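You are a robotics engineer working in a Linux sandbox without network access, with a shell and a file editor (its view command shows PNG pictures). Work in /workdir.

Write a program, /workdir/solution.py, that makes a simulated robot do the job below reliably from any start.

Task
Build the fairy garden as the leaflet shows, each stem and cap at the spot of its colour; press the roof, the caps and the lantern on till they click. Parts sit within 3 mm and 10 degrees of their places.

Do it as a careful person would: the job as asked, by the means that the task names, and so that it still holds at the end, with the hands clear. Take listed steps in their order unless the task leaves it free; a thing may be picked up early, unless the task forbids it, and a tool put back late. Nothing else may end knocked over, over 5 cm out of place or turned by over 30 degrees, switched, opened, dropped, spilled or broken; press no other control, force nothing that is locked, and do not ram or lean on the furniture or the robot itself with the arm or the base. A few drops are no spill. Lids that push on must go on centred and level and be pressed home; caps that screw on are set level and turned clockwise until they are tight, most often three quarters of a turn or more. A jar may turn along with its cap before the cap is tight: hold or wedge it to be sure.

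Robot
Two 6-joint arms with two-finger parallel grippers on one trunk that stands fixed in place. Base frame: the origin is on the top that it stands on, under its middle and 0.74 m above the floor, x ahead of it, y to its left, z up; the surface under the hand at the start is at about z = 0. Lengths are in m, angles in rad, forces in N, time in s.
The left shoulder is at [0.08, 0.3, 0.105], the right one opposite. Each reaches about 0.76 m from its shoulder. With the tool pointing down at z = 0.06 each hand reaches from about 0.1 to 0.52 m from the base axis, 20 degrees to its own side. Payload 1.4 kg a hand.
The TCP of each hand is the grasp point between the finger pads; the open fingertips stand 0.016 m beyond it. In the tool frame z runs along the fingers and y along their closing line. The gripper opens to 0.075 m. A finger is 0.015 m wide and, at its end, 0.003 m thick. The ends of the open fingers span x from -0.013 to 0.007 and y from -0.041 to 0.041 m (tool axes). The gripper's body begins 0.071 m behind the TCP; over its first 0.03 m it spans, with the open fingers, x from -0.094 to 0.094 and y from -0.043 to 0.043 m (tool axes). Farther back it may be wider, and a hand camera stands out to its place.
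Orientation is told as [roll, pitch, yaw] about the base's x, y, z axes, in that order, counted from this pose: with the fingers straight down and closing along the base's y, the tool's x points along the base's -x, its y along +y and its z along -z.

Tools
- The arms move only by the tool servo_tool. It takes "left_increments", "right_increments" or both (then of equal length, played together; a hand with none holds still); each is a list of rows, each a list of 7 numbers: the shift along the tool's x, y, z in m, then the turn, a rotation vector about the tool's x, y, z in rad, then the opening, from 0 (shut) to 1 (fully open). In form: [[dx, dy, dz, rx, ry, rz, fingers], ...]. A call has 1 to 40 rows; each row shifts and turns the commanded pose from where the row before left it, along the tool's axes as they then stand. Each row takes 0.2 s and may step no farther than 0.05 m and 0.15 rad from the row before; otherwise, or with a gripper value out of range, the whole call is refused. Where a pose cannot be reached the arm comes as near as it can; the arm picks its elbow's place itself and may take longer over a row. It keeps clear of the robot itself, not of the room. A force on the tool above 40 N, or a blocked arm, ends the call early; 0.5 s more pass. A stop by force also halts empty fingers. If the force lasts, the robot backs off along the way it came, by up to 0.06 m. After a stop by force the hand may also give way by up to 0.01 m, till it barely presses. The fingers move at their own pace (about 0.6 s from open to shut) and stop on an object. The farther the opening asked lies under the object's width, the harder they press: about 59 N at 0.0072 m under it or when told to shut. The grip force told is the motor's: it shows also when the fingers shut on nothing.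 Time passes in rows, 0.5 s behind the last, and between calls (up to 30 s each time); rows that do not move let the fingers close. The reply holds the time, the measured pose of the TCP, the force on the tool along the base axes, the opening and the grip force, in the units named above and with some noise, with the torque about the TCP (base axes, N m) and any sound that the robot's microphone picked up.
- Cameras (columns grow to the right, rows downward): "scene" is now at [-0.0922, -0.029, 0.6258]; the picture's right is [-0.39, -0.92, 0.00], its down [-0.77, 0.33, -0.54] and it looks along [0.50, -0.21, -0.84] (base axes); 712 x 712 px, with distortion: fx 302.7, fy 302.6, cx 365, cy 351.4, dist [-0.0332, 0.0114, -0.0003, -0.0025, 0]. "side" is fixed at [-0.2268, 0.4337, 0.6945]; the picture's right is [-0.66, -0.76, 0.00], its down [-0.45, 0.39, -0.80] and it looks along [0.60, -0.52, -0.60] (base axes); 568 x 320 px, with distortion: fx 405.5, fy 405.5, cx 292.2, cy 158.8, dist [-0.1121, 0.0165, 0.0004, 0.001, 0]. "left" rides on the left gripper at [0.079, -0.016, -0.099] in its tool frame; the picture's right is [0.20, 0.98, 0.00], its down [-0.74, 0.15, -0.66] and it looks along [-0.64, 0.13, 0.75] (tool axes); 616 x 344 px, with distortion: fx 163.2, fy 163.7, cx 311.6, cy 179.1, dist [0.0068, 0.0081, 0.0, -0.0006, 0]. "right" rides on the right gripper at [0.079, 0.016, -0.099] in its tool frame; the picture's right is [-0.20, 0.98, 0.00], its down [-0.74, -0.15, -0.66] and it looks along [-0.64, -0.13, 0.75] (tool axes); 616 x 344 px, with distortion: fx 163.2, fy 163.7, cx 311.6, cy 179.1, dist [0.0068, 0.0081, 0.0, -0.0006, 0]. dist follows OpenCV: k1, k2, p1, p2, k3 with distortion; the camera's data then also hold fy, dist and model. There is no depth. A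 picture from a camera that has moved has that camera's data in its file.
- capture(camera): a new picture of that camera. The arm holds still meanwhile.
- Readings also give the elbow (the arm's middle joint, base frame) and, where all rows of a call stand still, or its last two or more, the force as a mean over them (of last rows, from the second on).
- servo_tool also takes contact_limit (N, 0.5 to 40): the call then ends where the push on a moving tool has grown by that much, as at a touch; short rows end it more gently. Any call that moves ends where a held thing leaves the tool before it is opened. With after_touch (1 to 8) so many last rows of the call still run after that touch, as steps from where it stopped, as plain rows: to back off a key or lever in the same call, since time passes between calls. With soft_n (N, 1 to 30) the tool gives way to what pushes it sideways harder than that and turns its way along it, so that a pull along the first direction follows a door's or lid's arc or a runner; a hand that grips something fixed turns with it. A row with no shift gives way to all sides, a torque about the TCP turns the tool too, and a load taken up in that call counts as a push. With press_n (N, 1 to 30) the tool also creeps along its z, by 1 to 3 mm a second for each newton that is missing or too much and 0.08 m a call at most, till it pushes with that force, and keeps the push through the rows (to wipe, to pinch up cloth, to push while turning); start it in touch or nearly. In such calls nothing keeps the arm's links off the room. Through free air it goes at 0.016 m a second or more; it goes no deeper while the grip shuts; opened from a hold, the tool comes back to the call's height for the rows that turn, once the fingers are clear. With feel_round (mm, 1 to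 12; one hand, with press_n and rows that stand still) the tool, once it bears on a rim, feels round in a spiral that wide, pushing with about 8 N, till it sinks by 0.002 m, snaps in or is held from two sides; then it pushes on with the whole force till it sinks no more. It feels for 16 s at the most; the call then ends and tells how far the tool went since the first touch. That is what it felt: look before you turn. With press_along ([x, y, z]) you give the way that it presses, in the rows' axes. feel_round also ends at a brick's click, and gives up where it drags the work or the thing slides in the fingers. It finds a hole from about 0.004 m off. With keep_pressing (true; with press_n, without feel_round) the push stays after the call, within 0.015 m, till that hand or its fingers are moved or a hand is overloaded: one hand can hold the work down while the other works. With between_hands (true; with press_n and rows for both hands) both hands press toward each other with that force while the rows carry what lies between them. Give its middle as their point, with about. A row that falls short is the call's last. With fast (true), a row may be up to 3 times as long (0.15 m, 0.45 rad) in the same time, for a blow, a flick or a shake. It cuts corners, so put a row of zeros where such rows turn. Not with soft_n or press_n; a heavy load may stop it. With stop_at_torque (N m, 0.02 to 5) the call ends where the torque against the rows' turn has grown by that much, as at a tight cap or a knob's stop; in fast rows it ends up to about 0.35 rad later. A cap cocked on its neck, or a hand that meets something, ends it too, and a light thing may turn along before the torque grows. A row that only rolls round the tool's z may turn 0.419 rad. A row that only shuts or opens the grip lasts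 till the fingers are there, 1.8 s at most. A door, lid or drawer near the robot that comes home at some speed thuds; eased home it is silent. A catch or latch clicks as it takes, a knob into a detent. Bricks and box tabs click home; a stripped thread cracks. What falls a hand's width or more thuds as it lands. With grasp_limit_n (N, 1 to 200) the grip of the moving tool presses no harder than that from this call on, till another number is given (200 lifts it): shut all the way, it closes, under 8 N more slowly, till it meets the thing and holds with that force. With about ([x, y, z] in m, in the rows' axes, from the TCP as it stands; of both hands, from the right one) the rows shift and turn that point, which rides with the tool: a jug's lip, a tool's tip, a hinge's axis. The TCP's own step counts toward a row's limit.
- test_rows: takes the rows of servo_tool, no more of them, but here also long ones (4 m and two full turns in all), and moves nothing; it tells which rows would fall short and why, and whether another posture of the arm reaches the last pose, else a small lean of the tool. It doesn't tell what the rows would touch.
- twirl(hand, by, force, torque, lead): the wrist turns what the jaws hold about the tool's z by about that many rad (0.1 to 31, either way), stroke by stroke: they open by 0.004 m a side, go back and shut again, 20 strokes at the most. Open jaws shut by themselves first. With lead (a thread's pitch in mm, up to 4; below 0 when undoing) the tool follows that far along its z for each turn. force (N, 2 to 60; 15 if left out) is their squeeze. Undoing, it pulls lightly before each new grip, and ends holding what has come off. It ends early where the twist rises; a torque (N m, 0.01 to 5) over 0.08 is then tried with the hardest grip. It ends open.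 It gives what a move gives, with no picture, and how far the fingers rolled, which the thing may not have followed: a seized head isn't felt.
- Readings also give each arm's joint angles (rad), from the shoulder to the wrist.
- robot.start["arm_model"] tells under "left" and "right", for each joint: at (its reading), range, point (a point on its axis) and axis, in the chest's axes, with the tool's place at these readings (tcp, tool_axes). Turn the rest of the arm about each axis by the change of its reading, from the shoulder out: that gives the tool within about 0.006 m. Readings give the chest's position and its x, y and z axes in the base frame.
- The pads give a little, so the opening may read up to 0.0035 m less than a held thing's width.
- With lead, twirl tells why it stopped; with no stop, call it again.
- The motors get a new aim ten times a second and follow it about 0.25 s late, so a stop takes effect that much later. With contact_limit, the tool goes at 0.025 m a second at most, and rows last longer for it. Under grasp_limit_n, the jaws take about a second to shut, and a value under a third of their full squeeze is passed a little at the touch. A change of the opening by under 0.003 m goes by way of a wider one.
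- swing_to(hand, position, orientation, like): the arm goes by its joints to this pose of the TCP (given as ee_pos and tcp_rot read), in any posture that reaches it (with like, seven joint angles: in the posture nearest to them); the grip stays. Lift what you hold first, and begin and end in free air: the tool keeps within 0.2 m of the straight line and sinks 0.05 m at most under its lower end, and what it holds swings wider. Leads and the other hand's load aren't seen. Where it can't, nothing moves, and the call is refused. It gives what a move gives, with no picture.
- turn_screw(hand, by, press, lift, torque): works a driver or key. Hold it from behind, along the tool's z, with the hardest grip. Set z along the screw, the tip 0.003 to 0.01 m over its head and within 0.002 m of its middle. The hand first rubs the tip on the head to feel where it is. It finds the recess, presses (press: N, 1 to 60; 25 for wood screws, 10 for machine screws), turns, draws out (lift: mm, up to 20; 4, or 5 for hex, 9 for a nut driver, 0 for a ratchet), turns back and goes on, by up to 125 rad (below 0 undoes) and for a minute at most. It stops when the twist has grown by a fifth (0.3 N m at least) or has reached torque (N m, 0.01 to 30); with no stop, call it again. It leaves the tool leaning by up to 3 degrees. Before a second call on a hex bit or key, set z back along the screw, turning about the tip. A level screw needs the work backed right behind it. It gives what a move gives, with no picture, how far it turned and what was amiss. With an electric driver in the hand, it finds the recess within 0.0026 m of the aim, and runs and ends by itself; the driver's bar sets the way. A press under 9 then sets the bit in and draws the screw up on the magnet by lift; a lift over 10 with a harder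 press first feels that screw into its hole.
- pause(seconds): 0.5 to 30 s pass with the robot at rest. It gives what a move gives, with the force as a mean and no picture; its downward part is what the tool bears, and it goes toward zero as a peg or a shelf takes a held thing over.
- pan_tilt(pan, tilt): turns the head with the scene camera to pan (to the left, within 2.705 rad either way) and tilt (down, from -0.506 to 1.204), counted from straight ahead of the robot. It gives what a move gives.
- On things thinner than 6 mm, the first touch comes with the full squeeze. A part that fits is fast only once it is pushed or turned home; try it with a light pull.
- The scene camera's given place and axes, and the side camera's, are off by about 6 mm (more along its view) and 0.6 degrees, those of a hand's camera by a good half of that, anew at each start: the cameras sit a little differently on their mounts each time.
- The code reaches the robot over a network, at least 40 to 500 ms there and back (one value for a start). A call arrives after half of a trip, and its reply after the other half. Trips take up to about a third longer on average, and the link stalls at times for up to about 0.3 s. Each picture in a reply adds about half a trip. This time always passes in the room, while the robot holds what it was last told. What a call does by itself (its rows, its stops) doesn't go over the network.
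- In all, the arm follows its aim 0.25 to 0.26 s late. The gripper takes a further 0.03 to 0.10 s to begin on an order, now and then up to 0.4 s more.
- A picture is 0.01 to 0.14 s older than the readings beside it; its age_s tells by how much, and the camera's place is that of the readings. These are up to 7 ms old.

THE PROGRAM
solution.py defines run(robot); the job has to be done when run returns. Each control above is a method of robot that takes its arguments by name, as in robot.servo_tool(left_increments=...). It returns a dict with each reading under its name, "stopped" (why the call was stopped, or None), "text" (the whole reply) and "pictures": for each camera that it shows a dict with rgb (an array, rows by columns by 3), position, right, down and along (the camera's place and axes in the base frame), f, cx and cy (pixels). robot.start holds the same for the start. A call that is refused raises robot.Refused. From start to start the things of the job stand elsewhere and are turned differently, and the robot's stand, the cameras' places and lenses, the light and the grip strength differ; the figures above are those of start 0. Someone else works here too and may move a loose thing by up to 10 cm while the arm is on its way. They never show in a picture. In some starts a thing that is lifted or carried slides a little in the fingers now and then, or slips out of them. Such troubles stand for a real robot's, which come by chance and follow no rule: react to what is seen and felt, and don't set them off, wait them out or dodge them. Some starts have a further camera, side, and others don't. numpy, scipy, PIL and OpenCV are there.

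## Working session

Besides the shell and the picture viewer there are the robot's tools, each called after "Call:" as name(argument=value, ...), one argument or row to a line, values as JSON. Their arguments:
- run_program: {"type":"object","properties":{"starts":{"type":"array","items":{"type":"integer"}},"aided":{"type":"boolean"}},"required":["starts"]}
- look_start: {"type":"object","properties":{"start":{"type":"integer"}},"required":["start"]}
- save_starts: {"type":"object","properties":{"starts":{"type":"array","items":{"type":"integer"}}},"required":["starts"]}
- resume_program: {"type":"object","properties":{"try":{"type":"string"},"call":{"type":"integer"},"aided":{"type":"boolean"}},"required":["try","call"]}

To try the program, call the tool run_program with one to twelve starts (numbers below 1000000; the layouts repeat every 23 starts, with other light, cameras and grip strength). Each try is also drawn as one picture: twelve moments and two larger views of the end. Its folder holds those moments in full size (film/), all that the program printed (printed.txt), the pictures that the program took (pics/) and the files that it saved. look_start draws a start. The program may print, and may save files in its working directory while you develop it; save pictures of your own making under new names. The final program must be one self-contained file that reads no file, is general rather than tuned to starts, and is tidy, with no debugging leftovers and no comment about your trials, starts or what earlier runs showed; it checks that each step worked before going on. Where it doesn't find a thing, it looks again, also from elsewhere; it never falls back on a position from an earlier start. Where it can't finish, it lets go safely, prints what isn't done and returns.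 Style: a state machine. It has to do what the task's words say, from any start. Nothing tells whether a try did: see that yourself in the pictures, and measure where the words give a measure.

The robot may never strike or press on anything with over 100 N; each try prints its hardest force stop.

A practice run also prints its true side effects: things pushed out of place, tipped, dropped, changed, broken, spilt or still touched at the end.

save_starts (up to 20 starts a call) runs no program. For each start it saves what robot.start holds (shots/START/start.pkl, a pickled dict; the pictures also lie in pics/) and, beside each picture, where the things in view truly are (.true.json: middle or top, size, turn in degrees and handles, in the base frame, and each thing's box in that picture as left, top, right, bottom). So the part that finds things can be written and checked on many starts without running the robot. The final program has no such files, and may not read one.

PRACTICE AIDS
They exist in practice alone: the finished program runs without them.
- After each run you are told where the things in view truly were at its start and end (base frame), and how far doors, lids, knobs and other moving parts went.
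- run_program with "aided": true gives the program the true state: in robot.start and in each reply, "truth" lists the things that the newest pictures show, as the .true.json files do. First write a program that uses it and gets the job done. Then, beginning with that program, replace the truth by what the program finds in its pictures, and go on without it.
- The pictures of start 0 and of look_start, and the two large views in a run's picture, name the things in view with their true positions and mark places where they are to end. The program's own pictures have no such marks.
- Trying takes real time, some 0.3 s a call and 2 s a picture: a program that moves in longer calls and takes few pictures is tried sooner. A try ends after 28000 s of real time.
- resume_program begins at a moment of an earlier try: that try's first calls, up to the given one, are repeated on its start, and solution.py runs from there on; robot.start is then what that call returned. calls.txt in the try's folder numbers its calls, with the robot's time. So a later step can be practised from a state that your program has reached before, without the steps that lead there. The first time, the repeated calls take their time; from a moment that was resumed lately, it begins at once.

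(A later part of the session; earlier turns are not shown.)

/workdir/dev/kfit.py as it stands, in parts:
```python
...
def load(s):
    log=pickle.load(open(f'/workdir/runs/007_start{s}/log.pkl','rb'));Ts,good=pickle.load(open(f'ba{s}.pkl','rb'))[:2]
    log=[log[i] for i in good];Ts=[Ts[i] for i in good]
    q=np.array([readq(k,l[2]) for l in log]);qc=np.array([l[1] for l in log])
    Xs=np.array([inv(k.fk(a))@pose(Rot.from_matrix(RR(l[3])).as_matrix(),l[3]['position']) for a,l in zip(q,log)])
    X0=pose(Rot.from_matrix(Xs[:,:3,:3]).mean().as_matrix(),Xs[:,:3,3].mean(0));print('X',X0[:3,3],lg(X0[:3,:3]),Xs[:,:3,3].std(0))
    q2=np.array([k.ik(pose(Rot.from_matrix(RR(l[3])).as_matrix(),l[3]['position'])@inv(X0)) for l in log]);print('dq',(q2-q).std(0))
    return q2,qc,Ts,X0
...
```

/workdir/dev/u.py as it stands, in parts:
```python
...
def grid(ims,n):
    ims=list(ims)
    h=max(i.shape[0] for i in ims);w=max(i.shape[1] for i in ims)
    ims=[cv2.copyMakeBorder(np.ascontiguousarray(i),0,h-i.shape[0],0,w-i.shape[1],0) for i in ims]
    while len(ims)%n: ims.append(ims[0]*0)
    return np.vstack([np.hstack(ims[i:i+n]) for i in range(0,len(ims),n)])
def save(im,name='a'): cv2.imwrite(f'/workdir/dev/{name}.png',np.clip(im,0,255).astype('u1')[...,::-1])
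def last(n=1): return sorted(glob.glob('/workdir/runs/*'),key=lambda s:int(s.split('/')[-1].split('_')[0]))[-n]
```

```bash
cd /workdir/dev
python3 - <<'E'
from u import *
log,tr=pickle.load(open(last()+'/log.pkl','rb'))
ims=[]
for l in log:
    if l['tag'].startswith('show'):
        ims.append(np.rot90(l['pic']['rgb'],-1)[160:460,40:344])
save(grid(ims,6)*1.3)
E
```

```text
(no output)
```

View /workdir/dev/a.png

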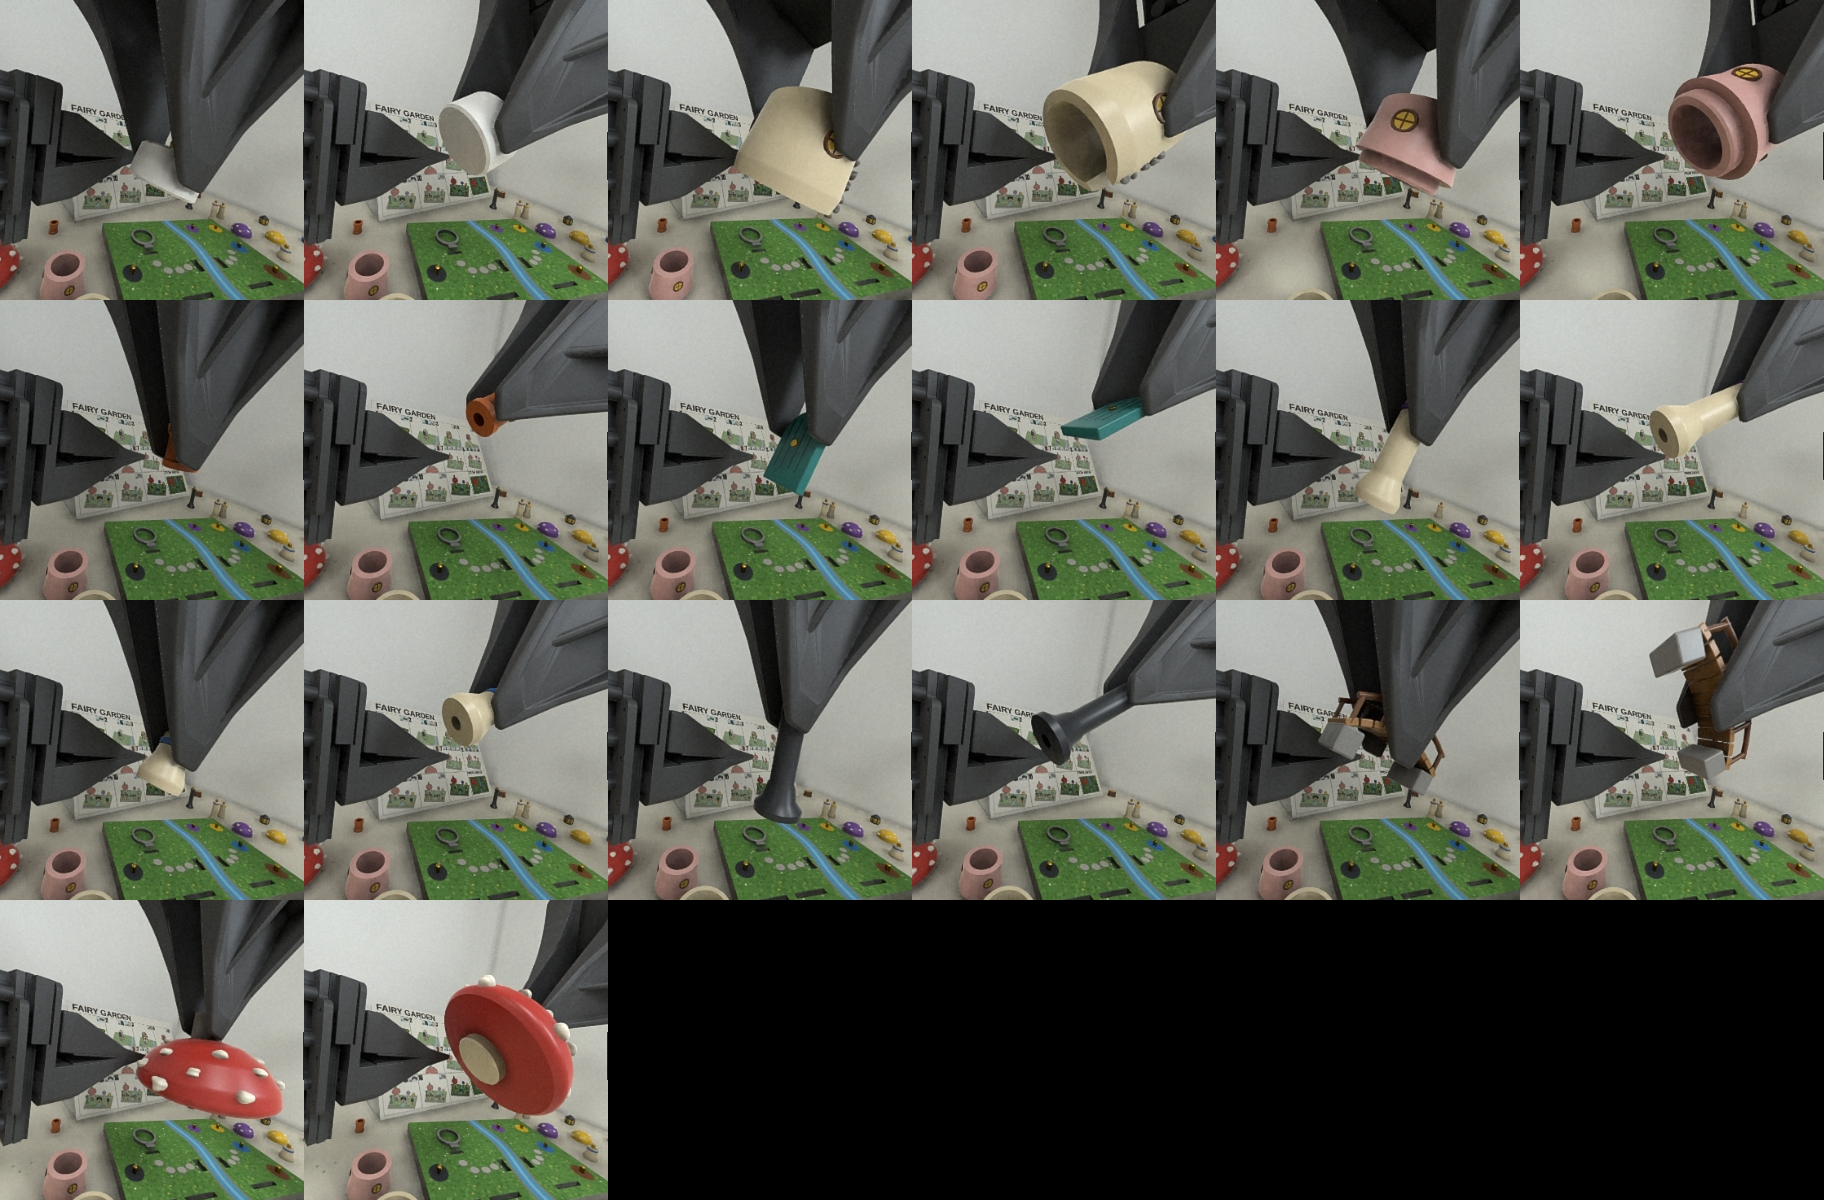

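```bash
cd /workdir && ls . dev src runs && wc -l src/*.py dev/*.py && cat build.sh
```

```text
.:
build.sh
dev
pics
runs
shots
solution.py
src
start0

dev:
__pycache__
a.png
ba.py
ba0.pkl
ba2.py
ba3.pkl
ba3.py
bgeo.py
cal0.pkl
cal3.pkl
frame.pkl
kfit.py
kfit2.py
kfit3.py
kin.py
m0.png
m1.png
m2.png
m3.png
mont.py
show.py
sol.py
t_cal.py
t_psf.py
t_reg.py
t_reg2.py
tab.py
tab.txt
u.py

runs:
002_start1
004_start1
005_start0
006_start0
007_start0
007_start3
008_start0
008_start19
008_start4
009_start19

src:
00_head.py
10_board.py
20_chain.py
30_view.py
40_findboard.py
50_arm.py
   89 src/00_head.py
   48 src/10_board.py
  114 src/20_chain.py
  117 src/30_view.py
   35 src/40_findboard.py
  151 src/50_arm.py
   27 dev/ba.py
   69 dev/ba2.py
    8 dev/ba3.py
   38 dev/bgeo.py
   33 dev/kfit.py
   26 dev/kfit2.py
   34 dev/kfit3.py
   46 dev/kin.py
   23 dev/mont.py
   71 dev/show.py
  554 dev/sol.py
   18 dev/t_cal.py
   15 dev/t_psf.py
   15 dev/t_reg.py
   24 dev/t_reg2.py
   14 dev/tab.py
   29 dev/u.py
 1598 total
#!/bin/bash
# ./build.sh            -> final solution.py ;  ./build.sh tail.py -> with a development tail
cd /workdir; cat src/*.py > dev/sol.py; cp dev/sol.py solution.py
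for t in "$@"; do echo >> solution.py; cat dev/$t >> solution.py; done
```

```bash
cd /workdir && cat src/00_head.py src/10_board.py src/20_chain.py
```

```text
"""Builds the fairy garden with two soft arms, guided by the hand cameras.

Poses are 4 x 4 matrices in metres. The kit's tables are in millimetres.
"""
import cv2
import numpy as np
from scipy import ndimage
from scipy.optimize import least_squares
from scipy.spatial.transform import Rotation

MM = 0.001
UP = np.array([0.0, 0.0, 1.0])
TOOL_DOWN = np.diag([-1.0, 1.0, -1.0])


# ---------------------------------------------------------------- geometry

def rot(vector):
    return cv2.Rodrigues(np.asarray(vector, float))[0]


def rotvec(matrix):
    return Rotation.from_matrix(matrix).as_rotvec()


def pose(rotation=None, place=(0.0, 0.0, 0.0)):
    T = np.eye(4)
    if rotation is not None:
        T[:3, :3] = rotation
    T[:3, 3] = place
    return T


def shift(x=0.0, y=0.0, z=0.0):
    return pose(None, (x, y, z))


def flat(x, y, yaw, z=0.0):
    return pose(rot(UP * yaw), (x, y, z))


def step(six):
    """The pose made of a shift and a rotation vector."""
    return pose(rot(six[3:]), six[:3])


def inverse(T):
    return pose(T[:3, :3].T, -T[:3, :3].T @ T[:3, 3])


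def between(A, B):
    """Shift and rotation vector that lead from A to B, in A's axes."""
    D = inverse(A) @ B
    return np.r_[D[:3, 3], rotvec(D[:3, :3])]


def apply(T, points):
    return np.asarray(points) @ T[:3, :3].T + T[:3, 3]


def yaw_of(T):
    return np.arctan2(T[1, 0] - T[0, 1], T[0, 0] + T[1, 1])


def tilt_of(T):
    return np.arccos(np.clip(T[2, 2], -1, 1))


def wrap(angle, period=2 * np.pi):
    return (angle + period / 2) % period - period / 2


def norm(vectors):
    return np.linalg.norm(vectors, axis=-1)


def unit(vectors):
    return vectors / (norm(vectors)[..., None] + 1e-12)


def circle(count, start=0.0):
    angles = start + np.arange(count) * 2 * np.pi / count
    return np.c_[np.cos(angles), np.sin(angles)]


def tool_pose(place, roll=0.0, pitch=0.0, yaw=0.0):
    return pose(rot(UP * yaw) @ rot([0, pitch, 0]) @ rot([roll, 0, 0]) @ TOOL_DOWN, place)


# ---------------------------------------------------------------- the garden base

LAWN = 20.0
BOARD_HALF = np.array([140.0, 90.0])
SPOTS = {"black": (-118, -30), "purple": (52, 56), "yellow": (112, 52), "blue": (108, -6), "brown": (114, -60)}
STONES = [(-75, -20), (-64, -34), (-46, -36), (-29, -33), (52, -34), (67, -28), (79, -15)]
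COTTAGE = (-75, 36)
DOOR_SLOT = (-75, 1.5)
FENCE_SLOTS = [(-102, -74), (-46, -74), (62, -74)]
BRIDGE_SLOTS = [(-11, -32), (35, -32)]
GREEN = np.array([-0.5, 1.0, -0.5])


def board_outlines():
    """Anticlockwise outlines on the lawn, each with the colour mix that rises outwards."""
    def box(centre, half):
        return centre + np.array([(-1, -1), (1, -1), (1, 1), (-1, 1)]) * half

    y = np.linspace(-BOARD_HALF[1], BOARD_HALF[1], 40)
    x = 12.1 + 7 * np.cos((y - 9.8) / 26.56)
    outlines = [(box(0, BOARD_HALF - 0.4), -GREEN), (np.r_[np.c_[x + 13.6, y], np.c_[x - 13.6, y][::-1]], GREEN)]
    outlines += [(centre + 13.55 * circle(24), np.array([-0.7, 0.7, 0]) if colour == "yellow" else GREEN)
                 for colour, centre in SPOTS.items()]
    outlines += [(centre + circle(14) * [7.95, 6.4], GREEN) for centre in STONES]
    outlines += [(box(DOOR_SLOT, (12.6, 3.1)), GREEN)]
    outlines += [(box(centre, (22.6, 3.1)), GREEN) for centre in FENCE_SLOTS]
    outlines += [(box(centre, (5.6, 10.6)), GREEN) for centre in BRIDGE_SLOTS]
    return outlines


def board_edges():
    points, directions, mixes, groups = [], [], [], []
    for number, (outline, mix) in enumerate(board_outlines()):
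        for side, (a, b) in enumerate(zip(outline, np.roll(outline, -1, axis=0))):
            count = max(1, int(norm(b - a) / 4))
            for share in (np.arange(count) + 0.5) / count:
                point = a + share * (b - a)
                if abs(point[1]) < 89 or not -12 < point[0] < 23:
                    points.append([*point, LAWN])
                    directions.append([*unit(b - a), 0])
                    mixes.append(mix)
                    groups.append(number + 3 if number else side)
    return np.array(points) * MM, np.array(directions), np.array(mixes), np.array(groups)


BOARD_EDGES = board_edges()


# ---------------------------------------------------------------- arm kinematics

class Chain:
    """The links of one arm as the motors read them, and how the real arm departs from that."""

    ZERO = np.array([0, 0, np.pi / 2, 0, np.pi / 2, 0])
    # Expected size of each error: foot shift and tilt, joint zeros, sag, play, camera mount.
    SPREAD = np.r_[[0.005] * 3, [0.02] * 2, 0.01, 0.015, 0.015, [0.03] * 3,
                   0.002, 0.002, 0.008, 0.008, [0.001] * 6, [0.005] * 3, [0.01] * 3]
    USUAL = np.r_[np.zeros(15), [0.0013] * 6, np.zeros(6)]

    def __init__(self, side, ranges):
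        self.sign = sign = 1 if side == "right" else -1
        y = -0.3 * sign
        self.points = np.array([[0.06, y, 0.064], [0.08, y, 0.105], [0.08, y, 0.369],
                                [0.325, y, 0.429], [0.399, y, 0.429], [0.399, y, 0.429]])
        self.axes = np.array([[0, 0, sign], [0, 1, 0], [0, 1, 0], [0, 1, 0],
                              [0, 0, -sign], [sign, 0, 0]], float)
        self.tool = pose(np.array([[0, 0, 1], [0, 1, 0], [-1, 0, 0]]), [0.5652, y, 0.385])
        self.foot = self.points[0] * [1, 1, 0]
        self.low, self.high = np.delete(np.array(ranges), 2, axis=0).T
        self.skews = [np.cross(np.eye(3), axis) for axis in self.axes]
        self.errors = self.USUAL.copy()
        self.mount = np.eye(4)

    def links(self, q):
        """How each link has moved from the zero posture; q may hold many postures."""
        q = np.asarray(q) - self.ZERO
        T, links = np.eye(4), []
        for i, (K, point) in enumerate(zip(self.skews, self.points)):
            angle = q[..., i, None, None]
            R = np.eye(3) + np.sin(angle) * K + (1 - np.cos(angle)) * (K @ K)
            joint = np.zeros(q.shape[:-1] + (4, 4))
            joint[..., :3, :3], joint[..., :3, 3], joint[..., 3, 3] = R, point - R @ point, 1
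            T = T @ joint
            links.append(T)
        return links

    def forward(self, q):
        return self.links(q)[-1] @ self.tool

    def joints(self, q):
        """Place and axis of each joint, and the tool's pose."""
        links = self.links(q)
        places = np.stack([T[..., :3, :3] @ p + T[..., :3, 3] for T, p in zip(links, self.points)], -2)
        axes = np.stack([T[..., :3, :3] @ a for T, a in zip(links, self.axes)], -2)
        return places, axes, links[-1] @ self.tool

    def jacobian(self, q, point=(0.0, 0.0, 0.0)):
        """Motion of a point of the tool, and the tool's turn, for each joint (base axes)."""
        places, axes, T = self.joints(q)
        return np.vstack([np.cross(axes, apply(T, point) - places).T, axes.T])

    def backward(self, T):
        """Joint angles for a pose as read, or None beyond the arm's length."""
        R = T[:3, :3]
        wrist = T[:3, 3] - R @ [0.044, 0, 0.1662] - self.foot
        swing = np.arctan2(wrist[1], wrist[0])
        R = rot(-swing * UP) @ R
        pitch, aside = np.arctan2(-R[2, 2], R[0, 2]), np.arcsin(np.clip(R[1, 2], -1, 1))
        out = np.hypot(wrist[0], wrist[1]) - 0.02 - 0.074 * np.cos(pitch)
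        up = wrist[2] - 0.105 + 0.074 * np.sin(pitch)
        upper, fore = 0.264, np.hypot(0.245, 0.06)
        cosine = (out ** 2 + up ** 2 - upper ** 2 - fore ** 2) / (2 * upper * fore)
        if abs(cosine) > 0.995:
            return None
        bend = np.arccos(cosine)
        shoulder = np.arctan2(out, up) - np.arctan2(fore * np.sin(bend), upper + fore * cosine)
        elbow = bend + np.arctan2(0.06, 0.245)
        rest = (rot([0, pitch, 0]) @ rot(aside * UP)).T @ R @ self.tool[:3, :3].T
        return np.array([self.sign * swing, shoulder, elbow, pitch - shoulder - elbow + np.pi / 2,
                         np.pi / 2 - self.sign * aside, self.sign * np.arctan2(rest[2, 1], rest[1, 1])])

    def margin(self, q):
        """Angle left to the nearest joint stop."""
        return min((q - self.low).min(), (self.high - q).min())

    def camera(self, q, lag=0.0, errors=None):
        """True pose of the hand camera; lag (-1 to 1) tells which way each joint last moved."""
        e = self.errors if errors is None else errors
        places, axes, T = self.joints(q)
        weight = (places[..., 4, :] + 0.3 * (T[..., :3, 3] - places[..., 4, :]))[..., None, :] - places
        torque = 15 * (axes[..., 1] * weight[..., 0] - axes[..., 0] * weight[..., 1])
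        true = q + e[5:11] + np.r_[0, e[11:15], 0] * torque - e[15:21] * lag
        stand = shift(*self.foot) @ step(np.r_[e[:5], 0]) @ shift(*-self.foot)
        return stand @ self.forward(true) @ self.mount @ step(e[21:27])

    def calibrate(self, sightings, board):
        """Fits the errors to sightings (q, lag, camera in the board's frame, spell).

        The board lies still within a spell; in the last one it lies near `board`.
        """
        q, lag, seen, spell = (np.array(column) for column in zip(*sightings))
        _, spell = np.unique(spell, return_inverse=True)
        back = np.linalg.inv(seen)
        share = np.eye(spell.max() + 1)[spell]
        share = share @ (share / share.sum(0)).T

        def misfit(scaled):
            cameras = self.camera(q, lag, self.USUAL + scaled * self.SPREAD)
            boards = inverse(board) @ cameras @ back
            turn = rotvec(boards[:, :3, :3])
            mean_turn = share @ turn * UP
            slide = apply(inverse(board), cameras[:, :3, 3]) - Rotation.from_rotvec(mean_turn).apply(seen[:, :3, 3])
            mean_slide = share @ slide * [1, 1, 0]
            gaps = np.c_[(slide - mean_slide) / 0.0005, (turn - mean_turn) / 0.0025]
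            gaps /= np.sqrt(np.sqrt(1 + (gaps ** 2).mean(1, keepdims=True) / 2))
            return np.r_[gaps.ravel(), scaled, np.tanh(mean_slide[-1, :2] / 0.016) * 2]

        fit = least_squares(misfit, (self.errors - self.USUAL) / self.SPREAD, max_nfev=12)
        self.errors = self.USUAL + fit.x * self.SPREAD
        return np.sqrt((fit.fun[:6 * len(q)].reshape(-1, 6) ** 2).mean(1))
```

```bash
cd /workdir && cat src/30_view.py src/40_findboard.py src/50_arm.py
```

```text
# ---------------------------------------------------------------- pictures

class View:
    """A picture, scaled so that the table is white, with its lens and pose."""

    def __init__(self, picture, white=None):
        self.rgb = np.asarray(picture["rgb"], np.float32) / 255
        self.focal = np.array([picture["f"], picture.get("fy", picture["f"])])
        self.centre = np.array([picture["cx"], picture["cy"]])
        self.dist = np.array(picture.get("dist", np.zeros(5)), float)
        axes = np.array([picture["right"], picture["down"], picture["along"]]).T
        self.told = pose(Rotation.from_matrix(axes).as_matrix(), picture["position"])
        self.pose = self.told
        self.size = np.array(self.rgb.shape[1::-1])
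        self.free = np.ones(self.rgb.shape[:2], np.float32)
        self.white = self.table_colour(white)
        self.rgb /= self.white

    def table_colour(self, fallback):
        x, y = np.mgrid[0.0:0.5:0.008, -0.5:0.3:0.008].reshape(2, -1)
        points = apply(inverse(self.pose), np.c_[x, y, 0 * x])
        pixels = self.pixels(points)
        pixels = pixels[self.inside(pixels) & (points[:, 2] > 0.03)].astype(int)
        colours = self.rgb[pixels[:, 1], pixels[:, 0]]
        colours = colours[(colours.min(1) > 0.76 * colours.max(1)) & (colours.min(1) > 0.32)]
        if len(colours) < 40:
            return np.percentile(self.rgb, 80, axis=(0, 1)).astype(np.float32) if fallback is None else fallback
        level = colours.mean(1, keepdims=True)
        return (np.median(colours / level, axis=0) * np.percentile(level, 70)).astype(np.float32)

    def pixels(self, points):
        """Pixels of points given in the camera's frame."""
        depth = np.maximum(points[..., 2], 1e-3)
        x, y = points[..., 0] / depth, points[..., 1] / depth
        k1, k2, p1, p2, k3 = self.dist
        r2 = np.minimum(x * x + y * y, 6.0)
        x, y = np.clip(x, -8, 8), np.clip(y, -8, 8)
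        radial = 1 + r2 * (k1 + r2 * (k2 + r2 * k3))
        return np.stack([x * radial + 2 * p1 * x * y + p2 * (r2 + 2 * x * x),
                         y * radial + p1 * (r2 + 2 * y * y) + 2 * p2 * x * y], -1) * self.focal + self.centre

    def project(self, points):
        return self.pixels(apply(inverse(self.pose), points))

    def rays(self, pixels):
        """Directions, in the camera's frame and with unit depth, in which pixels look."""
        pixels = np.asarray(pixels, float)
        rays = np.concatenate([(pixels - self.centre) / self.focal, np.ones(pixels.shape[:-1] + (1,))], -1)
        for _ in range(12):
            rays[..., :2] += 0.7 * (pixels - self.pixels(rays)) / self.focal
        return rays

    def inside(self, pixels, border=0):
        return ((pixels >= border) & (pixels <= self.size - 1 - border)).all(-1)


def sample(image, pixels, border=cv2.BORDER_CONSTANT):
    pixels = np.asarray(pixels, np.float32)
    values = cv2.remap(image, pixels.reshape(len(pixels), -1, 2), None, cv2.INTER_LINEAR, borderMode=border)
    return values.reshape(pixels.shape[:-1] + image.shape[2:])


def blur(image, sigma):
    return cv2.GaussianBlur(image, (0, 0), sigma)


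def motion(view, points, origin, axes):
    """Pixel motion of camera-frame points for a shift along, and a turn about, each of the axes."""
    pixels = view.pixels(points)
    lens = np.stack([(view.pixels(points + d * 1e-5) - pixels) / 1e-5 for d in np.eye(3)], -1)
    turns = np.stack([np.cross(axis, points - origin) for axis in axes.T], -1)
    return np.concatenate([lens @ axes, lens @ turns], -1)


def fit_edges(view, T, edges, spread, reaches, free):
    """Moves a model (pose T in the camera's frame) onto the colour steps along its edges.

    edges: points, their directions, the colour mix that rises across each, and the outline that it
    belongs to (an outline may look a little swollen as a whole).
    Returns the pose, its covariance, and the numbers of matched and of visible points.
    """
    first = T
    swell = np.eye(edges[3].max() + 1)[edges[3]]
    prior = np.eye(6 + swell.shape[1]) / 0.25 ** 2
    prior[:6, :6] = np.linalg.inv(spread)
    result = T, spread, 0, 0
    for reach in reaches:
        points = apply(T, edges[0])
        pixels = view.pixels(points)
        along = view.pixels(points + edges[1] @ T[:3, :3].T * 1e-4) - pixels
        across = unit(along[:, ::-1] * [-1, 1])
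        offsets = np.arange(-reach - 2.5, reach + 2.6, 0.5)
        lines = pixels[:, None] + across[:, None] * offsets[:, None]
        shown = (points[:, 2] > 0.02) & (sample(free, lines).min(1) > 0.99)
        if shown.sum() < 12:
            return T, spread, 0, shown.sum()
        points, across = points[shown], across[shown]
        profile = np.einsum("nkc,nc->nk", sample(view.rgb, lines[shown]), edges[2][shown])
        slope = ndimage.gaussian_filter1d(profile, 1.6, axis=1, order=1, mode="nearest")[:, 3:-3]
        best = slope[:, 1:-1].argmax(1) + 1
        left, peak, right = (slope[np.arange(len(best)), best + k] for k in (-1, 0, 1))
        gap = offsets[3:][best] + 0.25 * (left - right) / np.minimum(left + right - 2 * peak, -1e-6)
        trust = (peak >= np.maximum(left, right)) * np.clip((peak - 0.005) / 0.01, 0, 1)
        gap = np.where(trust > 0, gap, 0)
        J = np.einsum("nc,nck->nk", across, motion(view, points, T[:3, 3], T[:3, :3]))
        J = np.c_[J, swell[shown]]
        drift, change = np.r_[between(first, T), swell[0] * 0], np.zeros(len(prior))
        for scale in np.geomspace(reach / 1.5, max(0.3, reach / 8), 8):
            weight = trust / (1 + ((gap - J @ change) / scale) ** 2) ** 2 / 0.5 ** 2
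            information = J.T @ (J * weight[:, None]) + prior
            change = np.linalg.solve(information, J.T @ (weight * gap) - prior @ drift)
        T = T @ step(change[:6])
        matched = (trust > 0.2) & (abs(gap - J @ change) < 0.7)
        result = T, np.linalg.inv(information)[:6, :6], matched.sum(), shown.sum()
    return result


def plan_view(view, frame, xs, ys, z, image):
    """An image of the view, redrawn on the grid xs (rows) by ys (columns) of a level plane in a frame."""
    grid = np.stack(np.broadcast_arrays(xs[:, None], ys[None], z), -1)
    points = apply(inverse(view.pose) @ frame, grid)
    return sample(image, np.where(points[..., 2:] > 0.02, view.pixels(points), -9))


def lawn_share(rgb):
    red, green, blue = cv2.split(rgb)
    return np.clip((green - np.maximum(red, blue)) / (green + 0.05) * 8 - 0.5, 0, 1)


def search_board(view, guess, reach, turns):
    """The board's pose on the table near a guess, by its pattern of green, and how well that fits."""
    cell, rim = 2.0, 14
    half = ((BOARD_HALF + rim) / cell).astype(int)
    lawn = np.zeros(2 * half + 1, np.float32)
    for i, (outline, _) in enumerate(board_outlines()):
        cv2.fillPoly(lawn, [((outline / cell + half)[:, ::-1] * 16).astype(np.int32)], float(i == 0), shift=4)
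    lawn = np.where(lawn > 0.5, 0.5, -1.0).astype(np.float32)
    pad = int(reach / MM / cell)
    xs, ys = (np.arange(-n - pad, n + pad + 1) * cell * MM for n in half)
    image = np.dstack([(2 * lawn_share(view.rgb) - 1) * view.free, view.free])
    best = (-np.inf, guess, 0.0)
    for turn in turns:
        frame = guess @ flat(0, 0, turn)
        green, shown = cv2.split(plan_view(view, frame, xs, ys, LAWN * MM, image))
        scores = cv2.matchTemplate(green, lawn, cv2.TM_CCORR)
        i, j = np.unravel_index(scores.argmax(), scores.shape)
        if scores[i, j] > best[0]:
            most = (shown[i:i + len(lawn), j:j + lawn.shape[1]] * abs(lawn)).sum()
            best = scores[i, j], frame @ shift((i - pad) * cell * MM, (j - pad) * cell * MM), scores[i, j] / (most + 50)
    return best[1:]


# ---------------------------------------------------------------- moving a soft arm

FULL_OPENING = 0.075


class Arm:
    """Drives one arm by joint angles, making up for the friction in its joints."""

    DRAG = np.array([0.006, 0.017, 0.012, 0.010, 0.014, 0.014])
    STICK = np.array([0.009, 0.022, 0.020, 0.018, 0.019, 0.018])
    DROOP = np.array([0.0, 0.004, 0.002, 0.0, 0.0, 0.0])
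    PLAY = 0.0015

    def __init__(self, robot, side):
        self.robot, self.side = robot, side
        self.chain = Chain(side, robot.start["arm_model"][side]["range"])
        self.q, self.lag = None, np.zeros(6)
        self.read(robot.start)
        self.aim = None
        self.grip = FULL_OPENING
        view = View(robot.start["pictures"][side])
        self.white = view.white
        self.chain.mount = inverse(self.chain.forward(self.q)) @ view.told
        self.hand = inverse(self.chain.mount)

    def read(self, reply):
        """Takes in a reply; the joint angles are sharpened by the finer reading of the tool's pose."""
        q = np.delete(reply[self.side + "_joint angles"], 2)
        told = tool_pose(reply[self.side + "_ee_pos"], *reply[self.side + "_tcp_rot"])
        T = self.chain.forward(q)
        weights = np.array([6, 6, 6, 1, 1, 1])
        gap = np.r_[told[:3, 3] - T[:3, 3], rotvec(told[:3, :3] @ T[:3, :3].T)] * weights
        J = self.chain.jacobian(q) * weights[:, None]
        self.moved_to(q + np.linalg.solve(J.T @ J + np.eye(6), J.T @ gap))
        self.opening = reply[self.side + "_opening"]
        self.force = np.array(reply[self.side + "_contact_force"])
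        self.reply = reply

    def moved_to(self, q):
        if self.q is not None:
            self.lag = np.clip(self.lag + (q - self.q) / self.PLAY, -1, 1)
        self.q = q

    def tool(self, q=None):
        """Where the fingers truly are, now or at the joint angles q."""
        return (self.chain.camera(self.q, self.lag) if q is None else self.chain.camera(q)) @ self.hand

    def solve(self, T):
        """Joint angles that truly bring the fingers to T, or None."""
        q = self.chain.backward(T)
        for _ in range(3):
            if q is not None:
                q = self.chain.backward(T @ inverse(self.tool(q)) @ self.chain.forward(q))
        return q

    def anchor(self):
        """Gives the arm a known aim where it stands, since rows count from the last aim."""
        q = np.clip(self.q - self.DROOP, self.chain.low + 0.03, self.chain.high - 0.03)
        T = self.chain.forward(q)
        angles = Rotation.from_matrix(T[:3, :3] @ TOOL_DOWN).as_euler("xyz")
        self.read(self.robot.swing_to(hand=self.side, position=T[:3, 3].tolist(), orientation=angles.tolist(),
                                      like=np.insert(q, 2, 0).tolist()))
        self.aim = T

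    def send(self, aims, **options):
        """Plays joint aims, one a row. Returns why it stopped early, or None."""
        if self.aim is None:
            self.anchor()
        rows = []
        for q in aims:
            T = self.chain.forward(np.clip(q - self.DROOP, self.chain.low + 0.01, self.chain.high - 0.01))
            whole = between(self.aim, T)
            for left in range(int(max(norm(whole[:3]) / 0.049, norm(whole[3:]) / 0.148)) + 1, 0, -1):
                row = between(self.aim, T) / left
                rows.append(row.tolist() + [float(np.clip(self.grip / FULL_OPENING, 0, 1))])
                self.aim = self.aim @ step(row)
            self.aim = T
        for first in range(0, len(rows), 40):
            self.read(self.robot.servo_tool(**{self.side + "_increments": rows[first:first + 40]}, **options))
            if self.reply["stopped"] or "out of reach" in self.reply["text"]:
                self.aim = None
                return self.reply["stopped"] or "out of reach"
        return None

    def follow(self, path, **options):
        """Runs through joint angles, each joint's aim leading it by its friction."""
        aims, last, lead = [], self.q, np.zeros(6)
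        for q in path:
            lead = np.clip(lead + (q - last) / 0.004, -1, 1)
            aims.append(q + lead * self.DRAG)
            last = q
        if len(path) > 3:
            self.moved_to(path[-3])
        return self.send(aims + [aims[-1], aims[-1], last], **options)

    def line(self, T, pace=0.02, start=None):
        """Joint angles along the straight way to T, or None where the arm can't follow it."""
        first = self.tool() if start is None else start
        whole = between(first, T)
        count = int(max(norm(whole[:3]) / pace, norm(whole[3:]) / 0.12)) + 1
        path = [self.solve(first @ step(whole * (i + 1) / count)) for i in range(count)]
        return None if any(q is None or self.chain.margin(q) < 0.02 for q in path) else path

    def sweep(self, goal, start=None):
        """Joint angles along the straight way in joint space."""
        start = self.q if start is None else start
        tools = self.chain.forward(np.linspace(start, goal, 9))
        steps = np.array([between(a, b) for a, b in zip(tools, tools[1:])])
        count = int(8 * max(norm(steps[:, :3]).max() / 0.04, norm(steps[:, 3:]).max() / 0.13)) + 1
        return list(np.linspace(start, goal, count + 1)[1:])

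    def settle(self, T, tolerance, point=(0.0, 0.0, 0.0), rounds=8, depth=1.0):
        """Nudges the joints by short pulses until a point of the tool is where T puts it."""
        extra = np.zeros((2, 6))
        weights = np.r_[1, 1, depth, [0.035] * 3]
        for turn in range(rounds + 1):
            now = self.tool()
            gap = np.r_[apply(T, point) - apply(now, point), rotvec(T[:3, :3] @ now[:3, :3].T)] * weights
            if norm(gap) < tolerance or turn == rounds:
                break
            J = self.chain.jacobian(self.q, point) * weights[:, None]
            used, wanted = [], np.zeros(6)
            while len(used) < 6 and norm(gap - J @ wanted) > 0.5 * tolerance:
                trials = [used + [j] for j in range(6) if j not in used]
                fits = [np.linalg.lstsq(J[:, trial], gap, rcond=None)[0] for trial in trials]
                best = np.argmin([norm(gap - J[:, trial] @ fit) for trial, fit in zip(trials, fits)])
                used = trials[best]
                wanted[used] = fits[best]
            way = np.sign(wanted)
            wanted += abs(way) * (way - self.lag) * self.PLAY
            index = (way > 0).astype(int), np.arange(6)
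            before = self.q
            size = abs(wanted)
            pulse = before + way * (np.minimum(self.STICK + 1.2 * size, self.STICK + 0.002 + size) + extra[index])
            if self.send([pulse, pulse, before + wanted]):
                return False
            extra[index] += np.clip(0.6 * (size - way * (self.q - before)), -0.004, 0.004)
        return norm(gap) < tolerance

    def set_grip(self, opening, **options):
        self.grip = opening
        return self.send([self.q, self.q], **options)

    def picture(self):
        view = View(self.robot.capture(camera=self.side)["pictures"][self.side], self.white)
        self.white = view.white
        self.moved_to(self.chain.backward(view.told @ inverse(self.chain.mount)))
        view.pose = self.chain.camera(self.q, self.lag)
        return view
```

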